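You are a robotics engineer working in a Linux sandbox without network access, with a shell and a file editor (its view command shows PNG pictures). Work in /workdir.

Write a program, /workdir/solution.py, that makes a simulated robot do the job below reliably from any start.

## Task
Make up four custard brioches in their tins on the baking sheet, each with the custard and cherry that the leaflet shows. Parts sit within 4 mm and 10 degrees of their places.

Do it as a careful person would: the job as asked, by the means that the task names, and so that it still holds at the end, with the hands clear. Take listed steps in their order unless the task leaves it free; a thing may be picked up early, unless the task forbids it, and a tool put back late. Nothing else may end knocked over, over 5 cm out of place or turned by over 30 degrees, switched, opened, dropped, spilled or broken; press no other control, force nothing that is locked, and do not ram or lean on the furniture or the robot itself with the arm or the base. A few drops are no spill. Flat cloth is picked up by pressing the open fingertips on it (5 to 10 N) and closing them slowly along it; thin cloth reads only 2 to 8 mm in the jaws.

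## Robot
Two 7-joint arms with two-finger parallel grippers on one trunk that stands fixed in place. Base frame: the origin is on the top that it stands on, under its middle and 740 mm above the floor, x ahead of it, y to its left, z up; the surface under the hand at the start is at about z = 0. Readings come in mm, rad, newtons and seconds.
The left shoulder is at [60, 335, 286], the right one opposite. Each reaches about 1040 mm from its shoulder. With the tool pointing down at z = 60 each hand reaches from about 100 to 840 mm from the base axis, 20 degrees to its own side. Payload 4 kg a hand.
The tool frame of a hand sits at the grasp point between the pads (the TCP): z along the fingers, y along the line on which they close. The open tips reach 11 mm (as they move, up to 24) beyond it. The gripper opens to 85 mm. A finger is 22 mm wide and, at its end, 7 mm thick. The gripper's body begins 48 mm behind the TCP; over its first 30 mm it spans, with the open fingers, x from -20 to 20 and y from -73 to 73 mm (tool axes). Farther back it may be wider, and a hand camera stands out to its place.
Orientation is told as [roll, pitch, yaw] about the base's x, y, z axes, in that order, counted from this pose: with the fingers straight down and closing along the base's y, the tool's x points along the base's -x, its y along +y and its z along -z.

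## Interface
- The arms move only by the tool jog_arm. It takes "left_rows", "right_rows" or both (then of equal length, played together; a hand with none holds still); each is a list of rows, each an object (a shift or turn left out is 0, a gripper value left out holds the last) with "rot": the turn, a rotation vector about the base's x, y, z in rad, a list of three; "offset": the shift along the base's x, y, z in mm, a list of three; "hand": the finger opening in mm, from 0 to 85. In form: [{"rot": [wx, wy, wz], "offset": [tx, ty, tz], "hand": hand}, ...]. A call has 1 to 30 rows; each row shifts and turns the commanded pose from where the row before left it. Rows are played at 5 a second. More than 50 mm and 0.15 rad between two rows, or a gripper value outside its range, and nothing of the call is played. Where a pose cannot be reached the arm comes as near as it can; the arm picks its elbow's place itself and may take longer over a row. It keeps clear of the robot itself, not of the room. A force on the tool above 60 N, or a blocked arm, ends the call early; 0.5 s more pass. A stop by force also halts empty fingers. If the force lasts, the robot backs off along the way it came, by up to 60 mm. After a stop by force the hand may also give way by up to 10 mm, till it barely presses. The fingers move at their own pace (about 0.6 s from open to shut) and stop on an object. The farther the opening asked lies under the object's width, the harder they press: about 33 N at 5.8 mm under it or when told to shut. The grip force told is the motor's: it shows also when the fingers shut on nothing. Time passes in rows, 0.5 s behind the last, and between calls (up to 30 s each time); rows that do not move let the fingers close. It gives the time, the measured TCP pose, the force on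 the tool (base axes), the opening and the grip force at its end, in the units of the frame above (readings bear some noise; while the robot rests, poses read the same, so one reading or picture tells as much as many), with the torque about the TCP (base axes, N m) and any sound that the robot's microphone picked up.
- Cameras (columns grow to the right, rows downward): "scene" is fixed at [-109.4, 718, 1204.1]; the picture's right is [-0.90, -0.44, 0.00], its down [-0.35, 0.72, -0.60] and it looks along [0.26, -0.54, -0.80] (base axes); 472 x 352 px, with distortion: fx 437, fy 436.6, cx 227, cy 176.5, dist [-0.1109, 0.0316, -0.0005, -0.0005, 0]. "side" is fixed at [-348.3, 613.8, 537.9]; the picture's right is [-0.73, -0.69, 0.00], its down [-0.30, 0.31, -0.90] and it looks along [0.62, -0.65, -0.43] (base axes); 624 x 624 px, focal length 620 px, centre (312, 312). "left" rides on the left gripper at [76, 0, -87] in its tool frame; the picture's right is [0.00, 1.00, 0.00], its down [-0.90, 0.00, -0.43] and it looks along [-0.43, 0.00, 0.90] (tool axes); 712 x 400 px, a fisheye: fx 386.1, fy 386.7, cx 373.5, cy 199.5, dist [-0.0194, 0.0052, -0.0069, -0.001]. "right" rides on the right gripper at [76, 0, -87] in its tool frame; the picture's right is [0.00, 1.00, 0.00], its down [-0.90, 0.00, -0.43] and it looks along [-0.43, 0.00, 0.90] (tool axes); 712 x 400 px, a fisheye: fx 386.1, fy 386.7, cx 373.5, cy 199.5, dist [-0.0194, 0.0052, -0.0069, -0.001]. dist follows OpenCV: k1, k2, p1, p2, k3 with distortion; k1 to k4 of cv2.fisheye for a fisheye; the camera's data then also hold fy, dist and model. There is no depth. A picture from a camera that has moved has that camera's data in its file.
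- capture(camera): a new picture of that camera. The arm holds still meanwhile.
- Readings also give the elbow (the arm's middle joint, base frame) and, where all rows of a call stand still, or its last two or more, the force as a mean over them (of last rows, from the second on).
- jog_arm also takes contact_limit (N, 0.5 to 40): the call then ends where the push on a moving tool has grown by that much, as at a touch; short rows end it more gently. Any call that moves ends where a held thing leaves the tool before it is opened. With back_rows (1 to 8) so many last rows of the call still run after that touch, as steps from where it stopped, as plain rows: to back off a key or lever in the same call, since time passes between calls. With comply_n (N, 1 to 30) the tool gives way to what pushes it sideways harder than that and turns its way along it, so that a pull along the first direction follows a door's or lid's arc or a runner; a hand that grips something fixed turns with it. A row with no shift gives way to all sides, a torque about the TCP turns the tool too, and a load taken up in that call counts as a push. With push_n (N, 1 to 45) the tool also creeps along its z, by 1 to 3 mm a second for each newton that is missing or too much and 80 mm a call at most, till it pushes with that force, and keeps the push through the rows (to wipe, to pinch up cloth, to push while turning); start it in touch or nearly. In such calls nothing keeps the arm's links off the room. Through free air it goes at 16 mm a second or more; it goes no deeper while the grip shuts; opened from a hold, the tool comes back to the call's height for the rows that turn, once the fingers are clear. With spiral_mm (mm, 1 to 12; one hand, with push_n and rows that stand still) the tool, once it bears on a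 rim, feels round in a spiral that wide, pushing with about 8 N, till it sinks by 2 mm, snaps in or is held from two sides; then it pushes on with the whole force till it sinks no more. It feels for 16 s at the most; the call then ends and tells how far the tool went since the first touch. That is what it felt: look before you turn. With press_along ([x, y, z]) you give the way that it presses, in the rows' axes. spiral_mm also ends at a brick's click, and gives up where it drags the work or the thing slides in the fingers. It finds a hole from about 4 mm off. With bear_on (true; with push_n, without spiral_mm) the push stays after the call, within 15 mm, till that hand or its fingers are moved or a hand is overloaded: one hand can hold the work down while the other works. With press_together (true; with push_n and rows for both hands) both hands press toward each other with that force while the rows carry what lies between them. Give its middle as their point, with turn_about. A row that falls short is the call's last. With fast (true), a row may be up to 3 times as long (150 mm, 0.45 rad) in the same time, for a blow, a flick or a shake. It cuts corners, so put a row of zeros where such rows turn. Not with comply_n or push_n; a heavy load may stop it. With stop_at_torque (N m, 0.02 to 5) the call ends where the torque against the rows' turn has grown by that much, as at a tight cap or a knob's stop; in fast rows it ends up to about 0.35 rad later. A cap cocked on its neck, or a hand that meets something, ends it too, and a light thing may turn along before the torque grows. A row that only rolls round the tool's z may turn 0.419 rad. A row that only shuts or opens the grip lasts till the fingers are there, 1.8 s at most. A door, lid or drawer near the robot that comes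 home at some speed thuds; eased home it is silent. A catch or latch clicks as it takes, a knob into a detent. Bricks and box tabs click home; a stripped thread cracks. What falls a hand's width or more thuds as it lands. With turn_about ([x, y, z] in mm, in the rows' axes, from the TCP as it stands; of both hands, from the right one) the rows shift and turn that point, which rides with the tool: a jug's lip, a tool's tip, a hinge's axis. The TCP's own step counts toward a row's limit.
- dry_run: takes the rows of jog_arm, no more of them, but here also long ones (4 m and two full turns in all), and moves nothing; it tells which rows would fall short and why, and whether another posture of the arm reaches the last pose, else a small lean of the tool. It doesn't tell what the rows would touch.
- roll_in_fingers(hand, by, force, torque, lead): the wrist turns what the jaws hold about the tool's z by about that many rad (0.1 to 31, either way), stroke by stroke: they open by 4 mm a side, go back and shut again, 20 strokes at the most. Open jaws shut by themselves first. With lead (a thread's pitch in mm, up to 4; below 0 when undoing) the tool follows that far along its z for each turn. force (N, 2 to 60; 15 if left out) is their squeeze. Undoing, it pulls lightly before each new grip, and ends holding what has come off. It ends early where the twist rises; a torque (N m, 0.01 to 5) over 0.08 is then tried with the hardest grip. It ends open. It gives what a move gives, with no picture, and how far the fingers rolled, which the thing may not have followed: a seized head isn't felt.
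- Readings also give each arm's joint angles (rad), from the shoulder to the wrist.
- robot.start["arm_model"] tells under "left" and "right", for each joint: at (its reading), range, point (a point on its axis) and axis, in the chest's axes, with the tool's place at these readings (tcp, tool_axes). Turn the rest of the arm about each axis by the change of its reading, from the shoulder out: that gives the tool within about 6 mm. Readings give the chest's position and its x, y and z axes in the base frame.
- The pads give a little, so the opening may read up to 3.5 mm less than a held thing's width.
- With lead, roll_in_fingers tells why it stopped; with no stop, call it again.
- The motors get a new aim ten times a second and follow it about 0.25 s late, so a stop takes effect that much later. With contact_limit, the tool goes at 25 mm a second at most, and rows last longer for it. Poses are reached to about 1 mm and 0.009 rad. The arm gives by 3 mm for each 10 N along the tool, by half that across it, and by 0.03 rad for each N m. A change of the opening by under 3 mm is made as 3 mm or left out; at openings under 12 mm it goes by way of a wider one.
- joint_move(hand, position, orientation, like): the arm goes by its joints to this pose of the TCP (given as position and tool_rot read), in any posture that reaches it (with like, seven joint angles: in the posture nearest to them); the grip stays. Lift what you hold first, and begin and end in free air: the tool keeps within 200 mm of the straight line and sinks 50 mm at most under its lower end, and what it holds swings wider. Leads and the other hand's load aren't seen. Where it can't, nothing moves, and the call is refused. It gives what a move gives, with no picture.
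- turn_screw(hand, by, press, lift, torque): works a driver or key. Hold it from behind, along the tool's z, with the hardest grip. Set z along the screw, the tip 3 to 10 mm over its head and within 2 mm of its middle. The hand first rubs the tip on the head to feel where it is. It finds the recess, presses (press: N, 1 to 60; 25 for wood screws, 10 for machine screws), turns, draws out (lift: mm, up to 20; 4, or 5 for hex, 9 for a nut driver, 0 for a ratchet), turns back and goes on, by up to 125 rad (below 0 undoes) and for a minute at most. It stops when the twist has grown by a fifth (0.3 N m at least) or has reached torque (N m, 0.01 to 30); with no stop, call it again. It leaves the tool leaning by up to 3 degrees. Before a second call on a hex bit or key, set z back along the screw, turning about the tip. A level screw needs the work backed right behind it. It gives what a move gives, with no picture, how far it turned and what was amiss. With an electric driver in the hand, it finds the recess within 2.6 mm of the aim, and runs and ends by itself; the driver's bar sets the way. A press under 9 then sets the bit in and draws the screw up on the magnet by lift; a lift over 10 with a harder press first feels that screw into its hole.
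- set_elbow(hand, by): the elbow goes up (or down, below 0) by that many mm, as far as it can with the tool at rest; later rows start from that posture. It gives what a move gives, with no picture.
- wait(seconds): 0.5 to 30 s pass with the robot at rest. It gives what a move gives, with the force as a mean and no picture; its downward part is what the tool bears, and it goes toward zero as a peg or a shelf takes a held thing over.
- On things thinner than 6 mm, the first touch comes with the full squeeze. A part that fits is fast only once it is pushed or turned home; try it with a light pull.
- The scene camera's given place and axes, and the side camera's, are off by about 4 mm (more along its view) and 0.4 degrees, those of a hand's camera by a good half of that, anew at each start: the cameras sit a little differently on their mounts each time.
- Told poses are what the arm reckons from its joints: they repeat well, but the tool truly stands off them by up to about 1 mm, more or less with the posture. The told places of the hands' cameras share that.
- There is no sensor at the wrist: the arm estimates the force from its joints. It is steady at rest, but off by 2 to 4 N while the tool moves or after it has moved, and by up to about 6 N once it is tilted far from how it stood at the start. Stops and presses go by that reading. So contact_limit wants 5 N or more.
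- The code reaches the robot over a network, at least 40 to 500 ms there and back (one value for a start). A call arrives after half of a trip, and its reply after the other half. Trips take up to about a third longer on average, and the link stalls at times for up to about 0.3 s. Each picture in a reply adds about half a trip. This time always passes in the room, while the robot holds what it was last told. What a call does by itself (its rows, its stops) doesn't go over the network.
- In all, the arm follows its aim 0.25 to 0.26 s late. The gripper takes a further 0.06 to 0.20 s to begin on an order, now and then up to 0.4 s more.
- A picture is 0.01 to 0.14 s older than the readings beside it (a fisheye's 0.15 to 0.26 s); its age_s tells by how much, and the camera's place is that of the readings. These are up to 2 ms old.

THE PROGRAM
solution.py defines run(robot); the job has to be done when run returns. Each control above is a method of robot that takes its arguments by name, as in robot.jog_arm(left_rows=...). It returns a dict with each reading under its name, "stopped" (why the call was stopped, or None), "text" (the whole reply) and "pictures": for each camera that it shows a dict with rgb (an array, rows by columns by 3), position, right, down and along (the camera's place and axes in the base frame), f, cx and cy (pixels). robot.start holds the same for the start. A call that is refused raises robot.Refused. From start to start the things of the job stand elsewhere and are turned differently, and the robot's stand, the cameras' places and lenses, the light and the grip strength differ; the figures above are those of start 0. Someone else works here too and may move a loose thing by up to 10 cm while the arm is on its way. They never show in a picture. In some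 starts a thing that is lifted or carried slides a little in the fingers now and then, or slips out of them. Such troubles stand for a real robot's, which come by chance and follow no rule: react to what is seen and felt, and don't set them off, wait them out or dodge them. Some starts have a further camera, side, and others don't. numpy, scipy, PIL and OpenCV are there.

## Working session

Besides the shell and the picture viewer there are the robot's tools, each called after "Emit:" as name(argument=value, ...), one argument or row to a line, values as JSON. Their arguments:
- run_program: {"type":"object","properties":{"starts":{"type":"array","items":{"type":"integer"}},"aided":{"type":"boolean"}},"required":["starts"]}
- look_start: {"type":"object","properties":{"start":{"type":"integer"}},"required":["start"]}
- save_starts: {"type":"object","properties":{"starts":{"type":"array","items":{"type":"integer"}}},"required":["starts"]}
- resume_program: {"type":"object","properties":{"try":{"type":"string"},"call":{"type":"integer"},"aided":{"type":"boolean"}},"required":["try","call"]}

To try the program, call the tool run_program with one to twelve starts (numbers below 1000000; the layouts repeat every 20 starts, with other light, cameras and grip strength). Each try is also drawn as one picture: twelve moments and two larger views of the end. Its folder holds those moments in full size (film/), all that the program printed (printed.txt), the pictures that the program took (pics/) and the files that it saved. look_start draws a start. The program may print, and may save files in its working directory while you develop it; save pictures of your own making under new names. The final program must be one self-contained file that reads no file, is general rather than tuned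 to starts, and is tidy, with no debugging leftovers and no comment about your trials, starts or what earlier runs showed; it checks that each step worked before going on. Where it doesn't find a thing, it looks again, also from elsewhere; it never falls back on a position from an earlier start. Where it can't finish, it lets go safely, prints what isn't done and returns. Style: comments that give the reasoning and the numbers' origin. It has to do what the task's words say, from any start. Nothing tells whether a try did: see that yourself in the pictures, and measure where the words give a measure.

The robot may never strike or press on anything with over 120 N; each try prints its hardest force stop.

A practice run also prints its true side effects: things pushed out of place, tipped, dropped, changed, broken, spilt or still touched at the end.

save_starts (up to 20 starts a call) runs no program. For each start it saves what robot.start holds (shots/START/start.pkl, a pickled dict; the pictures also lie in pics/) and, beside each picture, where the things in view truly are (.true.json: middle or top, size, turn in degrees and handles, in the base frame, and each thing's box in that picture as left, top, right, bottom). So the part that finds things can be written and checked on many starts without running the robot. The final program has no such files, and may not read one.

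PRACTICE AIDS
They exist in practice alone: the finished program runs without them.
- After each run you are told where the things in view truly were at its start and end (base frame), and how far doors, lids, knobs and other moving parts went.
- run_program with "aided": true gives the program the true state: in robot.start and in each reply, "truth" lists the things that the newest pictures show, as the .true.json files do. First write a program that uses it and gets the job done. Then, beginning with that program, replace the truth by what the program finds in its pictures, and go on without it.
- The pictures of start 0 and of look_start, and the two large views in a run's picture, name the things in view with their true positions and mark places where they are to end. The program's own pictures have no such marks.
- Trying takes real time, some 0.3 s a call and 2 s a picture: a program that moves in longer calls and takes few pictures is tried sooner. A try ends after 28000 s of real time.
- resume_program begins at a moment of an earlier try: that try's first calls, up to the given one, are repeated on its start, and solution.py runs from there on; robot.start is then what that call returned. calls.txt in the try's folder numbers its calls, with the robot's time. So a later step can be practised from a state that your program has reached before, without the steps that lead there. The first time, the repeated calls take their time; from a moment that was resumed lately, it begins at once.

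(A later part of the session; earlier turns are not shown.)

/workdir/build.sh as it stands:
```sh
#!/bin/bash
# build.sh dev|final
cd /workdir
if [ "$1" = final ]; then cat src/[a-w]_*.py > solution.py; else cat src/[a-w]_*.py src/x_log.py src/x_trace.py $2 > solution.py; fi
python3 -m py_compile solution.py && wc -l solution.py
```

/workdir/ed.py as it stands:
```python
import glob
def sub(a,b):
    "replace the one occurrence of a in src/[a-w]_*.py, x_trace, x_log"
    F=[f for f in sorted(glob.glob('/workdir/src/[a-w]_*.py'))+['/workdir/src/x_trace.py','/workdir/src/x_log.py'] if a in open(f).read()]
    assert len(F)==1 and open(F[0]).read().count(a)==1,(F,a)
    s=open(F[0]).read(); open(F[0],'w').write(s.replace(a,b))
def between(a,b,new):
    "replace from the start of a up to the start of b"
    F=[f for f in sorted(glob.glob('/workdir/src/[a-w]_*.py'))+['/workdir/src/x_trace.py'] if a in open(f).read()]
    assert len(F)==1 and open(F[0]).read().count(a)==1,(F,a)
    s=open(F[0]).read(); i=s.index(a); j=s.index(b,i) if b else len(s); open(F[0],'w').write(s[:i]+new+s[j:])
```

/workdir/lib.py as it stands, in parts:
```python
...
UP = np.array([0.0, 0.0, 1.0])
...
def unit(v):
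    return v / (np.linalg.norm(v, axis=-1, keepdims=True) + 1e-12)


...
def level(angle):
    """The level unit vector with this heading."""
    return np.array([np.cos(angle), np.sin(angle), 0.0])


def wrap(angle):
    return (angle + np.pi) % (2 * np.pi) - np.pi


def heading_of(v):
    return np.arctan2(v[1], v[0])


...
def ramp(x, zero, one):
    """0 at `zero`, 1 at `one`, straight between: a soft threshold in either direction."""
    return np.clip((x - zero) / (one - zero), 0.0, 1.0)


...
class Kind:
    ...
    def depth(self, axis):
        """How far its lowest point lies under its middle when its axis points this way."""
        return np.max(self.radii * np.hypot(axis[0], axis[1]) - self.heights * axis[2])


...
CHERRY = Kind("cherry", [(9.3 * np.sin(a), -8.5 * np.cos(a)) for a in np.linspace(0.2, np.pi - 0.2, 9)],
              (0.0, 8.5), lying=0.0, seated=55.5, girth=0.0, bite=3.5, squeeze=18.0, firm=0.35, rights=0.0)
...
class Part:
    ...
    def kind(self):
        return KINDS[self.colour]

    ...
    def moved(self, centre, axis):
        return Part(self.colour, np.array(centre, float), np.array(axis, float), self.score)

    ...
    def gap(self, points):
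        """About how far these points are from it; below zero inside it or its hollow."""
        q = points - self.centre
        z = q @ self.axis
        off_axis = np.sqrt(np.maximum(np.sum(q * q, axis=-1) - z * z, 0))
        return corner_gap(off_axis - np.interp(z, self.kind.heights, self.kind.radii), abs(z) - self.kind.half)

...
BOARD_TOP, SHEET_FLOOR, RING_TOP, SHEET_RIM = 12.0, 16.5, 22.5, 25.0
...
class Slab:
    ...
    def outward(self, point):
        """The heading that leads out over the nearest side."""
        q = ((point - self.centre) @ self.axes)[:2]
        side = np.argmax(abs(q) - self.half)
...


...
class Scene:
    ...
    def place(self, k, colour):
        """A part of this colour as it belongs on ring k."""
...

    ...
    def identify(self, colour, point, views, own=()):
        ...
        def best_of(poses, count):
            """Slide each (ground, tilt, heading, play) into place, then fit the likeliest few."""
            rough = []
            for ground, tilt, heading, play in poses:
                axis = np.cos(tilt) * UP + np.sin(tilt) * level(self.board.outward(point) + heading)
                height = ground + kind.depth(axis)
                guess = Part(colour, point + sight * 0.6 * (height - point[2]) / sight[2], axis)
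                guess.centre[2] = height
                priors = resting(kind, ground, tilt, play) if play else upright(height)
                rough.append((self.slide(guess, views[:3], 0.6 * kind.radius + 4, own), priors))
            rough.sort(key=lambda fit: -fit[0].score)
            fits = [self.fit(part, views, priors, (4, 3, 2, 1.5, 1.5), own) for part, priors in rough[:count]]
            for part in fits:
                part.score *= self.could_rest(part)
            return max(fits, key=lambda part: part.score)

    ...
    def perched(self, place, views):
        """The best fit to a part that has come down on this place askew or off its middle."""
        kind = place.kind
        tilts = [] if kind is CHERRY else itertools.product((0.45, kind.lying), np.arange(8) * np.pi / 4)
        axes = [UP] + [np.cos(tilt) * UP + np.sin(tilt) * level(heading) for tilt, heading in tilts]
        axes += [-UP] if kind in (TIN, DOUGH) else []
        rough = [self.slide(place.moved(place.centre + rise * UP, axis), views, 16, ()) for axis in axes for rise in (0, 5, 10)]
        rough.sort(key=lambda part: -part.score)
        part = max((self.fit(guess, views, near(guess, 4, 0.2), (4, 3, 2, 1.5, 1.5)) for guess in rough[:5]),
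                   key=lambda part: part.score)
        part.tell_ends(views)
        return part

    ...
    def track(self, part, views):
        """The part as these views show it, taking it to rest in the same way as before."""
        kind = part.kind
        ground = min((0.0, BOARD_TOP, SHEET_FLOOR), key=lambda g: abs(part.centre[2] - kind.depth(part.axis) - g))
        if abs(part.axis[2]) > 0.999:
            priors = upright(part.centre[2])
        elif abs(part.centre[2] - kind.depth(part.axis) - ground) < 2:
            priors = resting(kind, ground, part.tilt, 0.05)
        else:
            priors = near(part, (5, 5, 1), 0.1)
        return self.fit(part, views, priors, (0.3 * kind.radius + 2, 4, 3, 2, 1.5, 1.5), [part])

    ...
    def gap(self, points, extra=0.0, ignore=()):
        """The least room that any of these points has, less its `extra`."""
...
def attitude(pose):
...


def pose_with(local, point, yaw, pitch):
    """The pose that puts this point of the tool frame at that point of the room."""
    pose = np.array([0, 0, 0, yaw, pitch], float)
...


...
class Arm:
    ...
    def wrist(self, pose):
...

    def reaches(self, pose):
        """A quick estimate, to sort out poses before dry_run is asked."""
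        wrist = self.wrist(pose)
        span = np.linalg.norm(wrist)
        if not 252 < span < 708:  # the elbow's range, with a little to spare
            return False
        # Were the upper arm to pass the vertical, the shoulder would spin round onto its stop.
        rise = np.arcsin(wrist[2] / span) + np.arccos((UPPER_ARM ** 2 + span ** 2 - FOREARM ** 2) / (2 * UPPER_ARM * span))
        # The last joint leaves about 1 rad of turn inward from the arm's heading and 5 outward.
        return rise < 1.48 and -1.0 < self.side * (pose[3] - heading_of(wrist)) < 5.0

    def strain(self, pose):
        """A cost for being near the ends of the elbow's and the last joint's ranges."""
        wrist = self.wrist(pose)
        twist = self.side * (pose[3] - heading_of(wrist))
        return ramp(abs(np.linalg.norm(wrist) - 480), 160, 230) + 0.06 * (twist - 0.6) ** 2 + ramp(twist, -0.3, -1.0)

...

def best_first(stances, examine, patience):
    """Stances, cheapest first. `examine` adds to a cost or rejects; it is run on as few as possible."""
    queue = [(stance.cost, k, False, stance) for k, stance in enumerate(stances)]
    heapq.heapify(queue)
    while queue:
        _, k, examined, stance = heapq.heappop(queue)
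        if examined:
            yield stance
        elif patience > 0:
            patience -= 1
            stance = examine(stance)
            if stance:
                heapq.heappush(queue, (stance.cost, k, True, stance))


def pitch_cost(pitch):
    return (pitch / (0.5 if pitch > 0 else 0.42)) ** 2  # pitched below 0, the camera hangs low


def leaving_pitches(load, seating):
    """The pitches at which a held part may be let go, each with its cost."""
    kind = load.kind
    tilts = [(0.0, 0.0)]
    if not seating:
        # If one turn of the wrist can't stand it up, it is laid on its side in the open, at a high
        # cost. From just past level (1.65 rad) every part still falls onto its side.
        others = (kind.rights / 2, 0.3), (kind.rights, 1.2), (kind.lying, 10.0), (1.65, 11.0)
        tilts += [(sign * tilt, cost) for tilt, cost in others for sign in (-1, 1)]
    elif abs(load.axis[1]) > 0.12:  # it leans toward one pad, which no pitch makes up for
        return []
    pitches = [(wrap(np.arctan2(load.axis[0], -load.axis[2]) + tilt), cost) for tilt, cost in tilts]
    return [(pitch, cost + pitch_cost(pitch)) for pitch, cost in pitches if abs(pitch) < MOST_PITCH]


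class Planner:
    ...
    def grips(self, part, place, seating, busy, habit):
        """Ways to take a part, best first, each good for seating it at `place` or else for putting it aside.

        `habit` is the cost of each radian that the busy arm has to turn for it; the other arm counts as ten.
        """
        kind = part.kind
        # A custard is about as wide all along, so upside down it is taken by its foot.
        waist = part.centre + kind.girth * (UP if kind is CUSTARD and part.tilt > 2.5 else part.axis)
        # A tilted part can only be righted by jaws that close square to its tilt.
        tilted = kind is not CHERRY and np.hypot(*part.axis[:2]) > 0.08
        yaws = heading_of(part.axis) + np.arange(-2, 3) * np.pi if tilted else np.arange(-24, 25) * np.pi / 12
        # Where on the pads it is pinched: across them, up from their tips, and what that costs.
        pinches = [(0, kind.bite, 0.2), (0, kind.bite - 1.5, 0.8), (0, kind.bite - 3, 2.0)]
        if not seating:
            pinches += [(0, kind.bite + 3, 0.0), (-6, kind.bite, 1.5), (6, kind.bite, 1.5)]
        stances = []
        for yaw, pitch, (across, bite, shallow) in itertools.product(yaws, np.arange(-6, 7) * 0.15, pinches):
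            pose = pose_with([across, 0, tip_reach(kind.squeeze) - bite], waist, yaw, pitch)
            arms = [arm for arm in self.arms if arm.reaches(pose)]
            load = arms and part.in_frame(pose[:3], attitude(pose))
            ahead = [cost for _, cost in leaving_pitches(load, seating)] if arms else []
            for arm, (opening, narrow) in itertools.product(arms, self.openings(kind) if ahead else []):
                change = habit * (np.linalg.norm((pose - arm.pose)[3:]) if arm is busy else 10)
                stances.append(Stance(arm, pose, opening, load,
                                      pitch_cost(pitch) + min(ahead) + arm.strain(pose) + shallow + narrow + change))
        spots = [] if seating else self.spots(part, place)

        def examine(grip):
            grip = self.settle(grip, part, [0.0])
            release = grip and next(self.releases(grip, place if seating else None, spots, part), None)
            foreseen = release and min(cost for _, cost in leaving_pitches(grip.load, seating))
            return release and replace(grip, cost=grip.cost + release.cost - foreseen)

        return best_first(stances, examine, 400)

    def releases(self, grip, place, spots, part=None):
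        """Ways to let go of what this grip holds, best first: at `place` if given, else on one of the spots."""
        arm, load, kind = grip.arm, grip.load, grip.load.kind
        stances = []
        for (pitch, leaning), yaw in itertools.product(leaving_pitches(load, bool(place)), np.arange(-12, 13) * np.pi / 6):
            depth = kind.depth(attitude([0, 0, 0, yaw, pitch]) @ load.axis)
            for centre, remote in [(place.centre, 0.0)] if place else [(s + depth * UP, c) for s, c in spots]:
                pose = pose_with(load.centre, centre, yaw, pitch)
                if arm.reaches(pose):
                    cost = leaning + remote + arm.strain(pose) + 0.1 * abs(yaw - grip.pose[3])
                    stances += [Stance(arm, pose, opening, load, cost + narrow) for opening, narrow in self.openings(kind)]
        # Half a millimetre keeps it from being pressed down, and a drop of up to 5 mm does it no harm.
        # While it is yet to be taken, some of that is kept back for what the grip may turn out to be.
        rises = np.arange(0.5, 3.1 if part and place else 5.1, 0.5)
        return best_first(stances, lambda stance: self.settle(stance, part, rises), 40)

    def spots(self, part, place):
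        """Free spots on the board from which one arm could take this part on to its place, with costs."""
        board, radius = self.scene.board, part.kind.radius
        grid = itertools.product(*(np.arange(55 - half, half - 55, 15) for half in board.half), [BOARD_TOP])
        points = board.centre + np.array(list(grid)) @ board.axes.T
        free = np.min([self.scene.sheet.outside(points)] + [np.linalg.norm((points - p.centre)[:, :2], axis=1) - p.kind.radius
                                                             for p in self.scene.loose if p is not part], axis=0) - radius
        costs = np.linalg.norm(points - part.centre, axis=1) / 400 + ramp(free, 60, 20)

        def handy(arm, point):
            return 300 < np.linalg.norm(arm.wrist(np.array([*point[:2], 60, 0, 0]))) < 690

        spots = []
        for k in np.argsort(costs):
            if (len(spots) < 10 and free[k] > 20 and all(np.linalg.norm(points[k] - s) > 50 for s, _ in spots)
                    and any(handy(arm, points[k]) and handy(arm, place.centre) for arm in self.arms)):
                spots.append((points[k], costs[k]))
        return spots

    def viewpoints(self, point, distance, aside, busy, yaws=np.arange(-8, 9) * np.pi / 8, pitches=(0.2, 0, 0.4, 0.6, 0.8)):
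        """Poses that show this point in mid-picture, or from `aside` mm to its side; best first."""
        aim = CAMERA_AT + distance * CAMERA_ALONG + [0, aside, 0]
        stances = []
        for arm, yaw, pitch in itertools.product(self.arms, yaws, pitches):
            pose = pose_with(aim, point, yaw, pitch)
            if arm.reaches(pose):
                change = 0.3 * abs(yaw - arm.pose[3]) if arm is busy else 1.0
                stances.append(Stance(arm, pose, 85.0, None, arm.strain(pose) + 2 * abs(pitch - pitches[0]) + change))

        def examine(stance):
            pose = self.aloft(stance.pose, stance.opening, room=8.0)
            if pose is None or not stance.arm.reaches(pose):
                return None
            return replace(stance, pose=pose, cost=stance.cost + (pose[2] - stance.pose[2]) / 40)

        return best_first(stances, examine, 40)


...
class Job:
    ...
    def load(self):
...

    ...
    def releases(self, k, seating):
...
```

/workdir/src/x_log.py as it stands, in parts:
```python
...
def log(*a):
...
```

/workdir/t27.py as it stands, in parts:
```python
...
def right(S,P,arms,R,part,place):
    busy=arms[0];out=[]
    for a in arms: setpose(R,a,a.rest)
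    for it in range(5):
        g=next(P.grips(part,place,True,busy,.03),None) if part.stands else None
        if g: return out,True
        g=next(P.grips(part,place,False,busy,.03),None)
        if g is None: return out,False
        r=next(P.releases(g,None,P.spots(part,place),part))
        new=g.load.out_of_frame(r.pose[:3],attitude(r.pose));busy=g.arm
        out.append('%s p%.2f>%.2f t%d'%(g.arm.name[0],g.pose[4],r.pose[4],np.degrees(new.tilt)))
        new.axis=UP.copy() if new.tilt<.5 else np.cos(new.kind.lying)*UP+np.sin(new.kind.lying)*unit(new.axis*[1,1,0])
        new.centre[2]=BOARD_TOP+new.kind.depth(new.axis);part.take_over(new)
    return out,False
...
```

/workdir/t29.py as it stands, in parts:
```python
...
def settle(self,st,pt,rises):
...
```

```bash
cd /workdir && python3 - <<'EOF'
from ed import sub,between
between('def best_first(','def pitch_cost(','''def best_first(stances, examine, patience=None):
    """The stances that pass `examine`, which may add to their cost, cheapest first.

    They have to come cheapest first too, so that it is run on as few as possible and `patience` at most.
    """
    queue = []
    for k, stance in enumerate(itertools.islice(stances, patience)):
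        while queue and queue[0][0] <= stance.cost:
            yield heapq.heappop(queue)[-1]
        stance = examine(stance)
        if stance:
            heapq.heappush(queue, (stance.cost, k, stance))
    while queue:
        yield heapq.heappop(queue)[-1]


def by_cost(stances):
    return sorted(stances, key=lambda stance: stance.cost)


''')
between('''        def examine(grip):
            grip = self.settle''','''    def releases(self, grip''','''        def foresee(grip):
            release = next(self.releases(grip, place if seating else None, spots, part), None)
            foreseen = min(cost for _, cost in leaving_pitches(grip.load, seating))
            return release and replace(grip, cost=grip.cost + release.cost - foreseen)

        return best_first(best_first(by_cost(stances), lambda grip: self.settle(grip, part, [0.0])), foresee, 150)

''')
sub("best_first(stances, lambda stance: self.settle(stance, part, rises), 40)","best_first(by_cost(stances), lambda stance: self.settle(stance, part, rises), 60)")
sub("best_first(stances, examine, 40)","best_first(by_cost(stances), examine, 40)")
sub('''        # If one turn of the wrist can't stand it up, it is laid on its side in the open, at a high
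        # cost. From just past level (1.65 rad) every part still falls onto its side.
        others = (kind.rights / 2, 0.3), (kind.rights, 1.2), (kind.lying, 10.0), (1.65, 11.0)
''','''        # If one turn of the wrist can't stand it up, it is laid on its side in the open, at a high cost,
        # or even left upside down. From just past level (1.65 rad) every part still falls onto its side.
        others = (kind.rights / 2, 0.3), (kind.rights, 1.2), (kind.lying, 10.0), (1.65, 11.0), (np.pi, 25.0)
''')
between('''            depth = kind.depth(attitude([0, 0, 0, yaw, pitch]) @ load.axis)''','''                    cost = leaning + remote''','''            axis = attitude([0, 0, 0, yaw, pitch]) @ load.axis
            for centre, remote in [(place.centre, 0.0)] if place else [(s + kind.depth(axis) * UP, c) for s, c in spots]:
                pose = pose_with(load.centre, centre, yaw, pitch)
                if arm.reaches(pose) and (abs(axis[2]) > 0.8 or self.can_right(centre, axis)):
''')
sub('''    def spots(self, part, place):''','''    def can_right(self, centre, axis):
        """Whether a part lying so could be stood up: for that the hand leans 0.55 rad toward its top."""
        pose = np.array([*centre, heading_of(axis), 0.55])
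        behind = centre - 200 * attitude(pose)[:, 2]  # where the hand, some 90 mm across, is bulkiest
        return any(arm.at_ease(pose) for arm in self.arms) and self.scene.gap(behind[None]) > 90

    def spots(self, part, place):''')
sub('''        def handy(arm, point):
            return 300 < np.linalg.norm(arm.wrist(np.array([*point[:2], 60, 0, 0]))) < 690

        spots = []''','''        spots = []''')
sub('''        costs = np.linalg.norm(points - part.centre, axis=1) / 400 + ramp(free, 60, 20)

''','''        costs = np.linalg.norm(points - part.centre, axis=1) / 400 + ramp(free, 60, 20)
''')
sub('''any(handy(arm, points[k]) and handy(arm, place.centre) for arm in self.arms)):''','''any(all(arm.at_ease(np.array([*p[:2], 60, 0, 0])) for p in (points[k], place.centre))
                            for arm in self.arms)):''')
sub('''    def strain(self, pose):''','''    def at_ease(self, pose):
        """Well inside the elbow's range, so that poses near this one are in reach too."""
        return 300 < np.linalg.norm(self.wrist(pose)) < 690

    def strain(self, pose):''')
sub("if not 252 < span < 708:  # the elbow's range, with a little to spare","if not 247 < span < 716:  # the elbow's range gives 240 to 725")
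sub('''            kind = part.kind
            tilt = 0.0 if part.tilt < kind.rights + 0.1 or kind is CHERRY else kind.lying
            axis = np.cos(tilt) * UP + np.sin(tilt) * level(heading_of(part.axis))
            scene.loose.append(part.moved([*part.centre[:2], BOARD_TOP + kind.depth(axis)], axis))
''','''            tilt = min((0.0, part.kind.lying, np.pi), key=lambda rest: abs(rest - part.tilt))
            axis = tilted(tilt, heading_of(part.axis))
            scene.loose.append(part.moved([*part.centre[:2], BOARD_TOP + part.kind.depth(axis)], axis))
''')
sub('''def wrap(angle):''','''def tilted(tilt, heading):
    """The unit vector that leans this far from the vertical toward this heading."""
    return np.cos(tilt) * UP + np.sin(tilt) * level(heading)


def wrap(angle):''')
sub("axis = np.cos(tilt) * UP + np.sin(tilt) * level(self.board.outward(point) + heading)","axis = tilted(tilt, self.board.outward(point) + heading)")
sub("[np.cos(tilt) * UP + np.sin(tilt) * level(heading) for tilt, heading in tilts]","[tilted(tilt, heading) for tilt, heading in tilts]")
sub('''        tilted = kind is not CHERRY and np.hypot(*part.axis[:2]) > 0.08
        yaws = heading_of(part.axis) + np.arange(-2, 3) * np.pi if tilted else''','''        leans = kind is not CHERRY and np.hypot(*part.axis[:2]) > 0.08
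        yaws = heading_of(part.axis) + np.arange(-2, 3) * np.pi if leans else''')
s=open('t27.py').read()
s=s.replace("new.axis=UP.copy() if new.tilt<.5 else np.cos(new.kind.lying)*UP+np.sin(new.kind.lying)*unit(new.axis*[1,1,0])","new.axis=tilted(min((0.0,new.kind.lying,np.pi),key=lambda r:abs(r-new.tilt)),heading_of(new.axis))")
open('t27.py','w').write(s)
EOF
./build.sh dev; python3 -c "import dev"; (timeout 560 python3 t28.py 60 cus cus- cusup cus0 > o0 &  timeout 560 python3 t28.py 60 tin prop dough > o1; wait); cat o0 o1
python3 - <<'EOF'
import re,numpy as np
for blk in open('/workdir/tab.txt').read().split('== start ')[1:]:
    P=[(m[0],eval(m[1]),eval(m[2])[0]/2) for m in re.findall(r'    (.*?) (\[.*?\]) (\[.*?\])',blk) if 'sheet' not in m[0]]
    print(round(min(np.hypot(a[1][0]-b[1][0],a[1][1]-b[1][1])-a[2]-b[2] for i,a in enumerate(P) for b in P[:i])),end=' ')
EOF
```

```text
1983 solution.py
cus bad 0 moves [ 0 34 26]
cus- bad 0 moves [ 0 59  1]
cusup bad 0 moves [ 0  0 60]
cus0 bad 0 moves [60]
   57 115 [ 193. -476.   21.] az-95 edge 21 leaflet 389 []
tin bad 1 moves [ 1 49 10]
   12 100 [203. 370.  20.] az92 edge 11 leaflet 378 []
prop bad 1 moves [ 1 59]
   53 105 [135. 289.  21.] az-176 edge 27 leaflet 367 []
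dough bad 1 moves [ 1 43 16]
33 41 40 27 22 34 35 41 32 22 26 41 41 39 36 30 35 20 30 22 
```

```bash
cd /workdir && python3 t29.py tin 57 | cut -c1-250 | head -6; python3 t29.py dough 53 | cut -c1-250 | head -8
```

```text
black tin [ 193. -476.   21.] [-0.09 -0.9   0.43] [('dough ball', array([ 258., -486.,   21.])), ('vanilla custard', array([ 293., -368.,   23.]))]
None
('right', np.float64(-1.7), np.float64(0.9)) (np.float64(-2.0), [4.7, -0.8, 1.0, 4.4, 14.7, 30.8], np.True_, False)
('right', np.float64(1.5), np.float64(-0.9)) (np.float64(-2.0), [4.7, -0.8, 1.0, 4.4, 14.7, 30.8], np.True_, False)
('right', np.float64(-1.7), np.float64(0.75)) (np.float64(-2.2), [4.6, -1.0, 1.7, 6.2, 15.4, 31.6], np.True_, False)
('right', np.float64(1.5), np.float64(-0.75)) (np.float64(-2.2), [4.6, -1.0, 1.7, 6.2, 15.4, 31.6], np.True_, False)
dough ball [135. 289.  21.] [-0.89 -0.06  0.45] [('dough ball', array([177., 336.,  32.]))]
None
('right', np.float64(-3.1), np.float64(-0.45)) (np.float64(-2.8), [-1.6, 0.4, 4.8, 4.8, 4.8, 4.8], np.True_, False)
('right', np.float64(0.1), np.float64(0.6)) (np.float64(-5.3), [-2.0, -4.1, 0.2, 0.2, 0.2, 0.2], np.True_, False)
('left', np.float64(0.1), np.float64(0.6)) (np.float64(-5.3), [-2.0, -4.1, 0.2, 0.2, 0.2, 0.2], np.True_, False)
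('left', np.float64(-3.1), np.float64(-0.6)) (np.float64(-5.3), [-2.0, -4.1, 1.7, 1.7, 1.7, 1.7], np.True_, False)
('right', np.float64(-3.1), np.float64(-0.6)) (np.float64(-5.3), [-2.0, -4.1, 1.7, 1.7, 1.7, 1.7], np.True_, False)
('right', np.float64(0.1), np.float64(0.45)) (np.float64(-8.9), [-7.7, -5.9, -5.9, -5.9, -5.9, -5.9], np.True_, False)
```

```bash
cd /workdir && cat > verdict.py <<'EOF'
# end state of aided runs from the last logged truth + setbacks
import pickle,sys,glob,re,numpy as np
RINGS=np.array([(-50,50),(50,-50),(50,50),(-50,-50)],float)
REC=2*[("silver","dough","vanilla","red")]+2*[("black","dough","chocolate","green")];H=(29,39,58,72)
for run in sorted(r for a in sys.argv[1:] for r in glob.glob('runs/'+a+'*')):
    txt=open(run+'/log.txt').read();L=pickle.load(open(run+'/log.pkl','rb'))
    S=[t for e in L for t in e['truth'] or [] if 'sheet' in t['name']];out=[];worst=0
    if S:
        sh=S[-1];a=np.radians((sh['yaw']+45)%90-45);M=np.array([[np.cos(a),-np.sin(a)],[np.sin(a),np.cos(a)]])
        T=[t for e in L[-6:] for t in e['truth'] or []][::-1]
        for k in range(4):
            c=np.array(sh['centre'][:2])+M@RINGS[k]
            for l,col in enumerate(REC[k]):
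                m=[t for t in T if col in t['name'] and np.linalg.norm(t['centre'][:2]-c)<20]
                if not m: out.append('%s%d?'%(col,k));continue
                t=m[0];d=np.linalg.norm(t['centre'][:2]-c);worst=max(worst,d)
                if d>2.9 or abs(t['centre'][2]-H[l])>1.5 or (t['tilt']>4 and l<3): out.append('%s%d d%.1f z%d t%d'%(col,k,d,t['centre'][2],t['tilt']))
    end=re.findall(r'END.*',txt)
    print(run[-3:],'worst %.1f'%worst,out,end and re.sub(r'\.\d+','',end[0][4:]),'takes',txt.count(' take '),'TRACEBACK' if 'Traceback' in txt else '')
    for s in re.findall(r'SETBACK (.*)',txt): print('      !',s)
EOF
python3 verdict.py 019 | head -60
```

```text
406 worst 0.0 ['silver0?', 'dough0?', 'vanilla0?', 'red0?', 'silver1?', 'dough1?', 'vanilla1?', 'red1?', 'black2?', 'dough2?', 'chocolate2?', 'green2?', 'black3?', 'dough3?', 'chocolate3?', 'green3?'] calls 880 pics 128 time 1185 cpu 92 takes 27 
      ! the part has slipped out of the fingers
      ! the silver tin isn't where it was
      ! there is no way to grip the chocolate custard
      ! there is no way to grip the chocolate custard
      ! there is no way to grip the chocolate custard
      ! there is no way to grip the chocolate custard
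      ! there is no way to grip the chocolate custard
      ! there is no way to grip the chocolate custard
407 worst 1.4 ['green3?'] calls 766 pics 176 time 1010 cpu 120 takes 18 
408 worst 1.4 ['green3?'] calls 819 pics 93 time 1000 cpu 77 takes 23 
409 worst 1.4 ['green3?'] calls 696 pics 94 time 918 cpu 62 takes 21 
      ! the dough ball isn't where it was
      ! the chocolate custard looks different each time
      ! the chocolate custard looks different each time
410 worst 1.4 ['green3?'] calls 558 pics 65 time 709 cpu 49 takes 16 
411 worst 1.4 ['green3?'] calls 810 pics 98 time 1067 cpu 71 takes 22 
      ! the part has slipped out of the fingers
412 worst 2.0 ['green3?'] calls 889 pics 98 time 1008 cpu 66 takes 25 
      ! the seat for the green cherry isn't as it was
413 worst 2.2 ['chocolate3 d1.0 z58 t180', 'green3?'] calls 1090 pics 141 time 1180 cpu 100 takes 28 
      ! the seat for the dough ball isn't as it was
      ! the dough ball isn't where it was
      ! the dough ball isn't where it was
      ! there is no way to grip the chocolate custard
      ! there is no way to grip the chocolate custard
      ! the green cherry doesn't sit right
414 worst 1.4 ['green2?', 'chocolate3?', 'green3?'] calls 747 pics 112 time 895 cpu 70 takes 23 
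      ! there is no way to grip the chocolate custard
      ! there is no way to grip the chocolate custard
      ! there is no way to grip the chocolate custard
      ! there is no way to grip the chocolate custard
      ! there is no way to grip the chocolate custard
      ! there is no way to grip the chocolate custard
      ! there is no way to grip the chocolate custard
415 worst 2.9 ['green3?'] calls 741 pics 88 time 835 cpu 59 takes 20 
      ! the vanilla custard doesn't sit right
      ! the vanilla custard isn't where it was
416 worst 2.1 ['chocolate3?', 'green3?'] calls 727 pics 130 time 802 cpu 130 takes 26 
      ! the silver tin isn't where it was
      ! the dough ball isn't where it was
      ! there is no way to grip the chocolate custard
      ! there is no way to grip the chocolate custard
      ! there is no way to grip the chocolate custard
      ! there is no way to grip the chocolate custard
      ! there is no way to grip the chocolate custard
      ! there is no way to grip the chocolate custard
      ! there is no way to grip the chocolate custard
      ! there is no way to grip the chocolate custard
417 worst 2.3 ['green3?'] calls 588 pics 78 time 787 cpu 66 takes 19 
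      ! the silver tin isn't where it was
      ! the part has slipped out of the fingers
```

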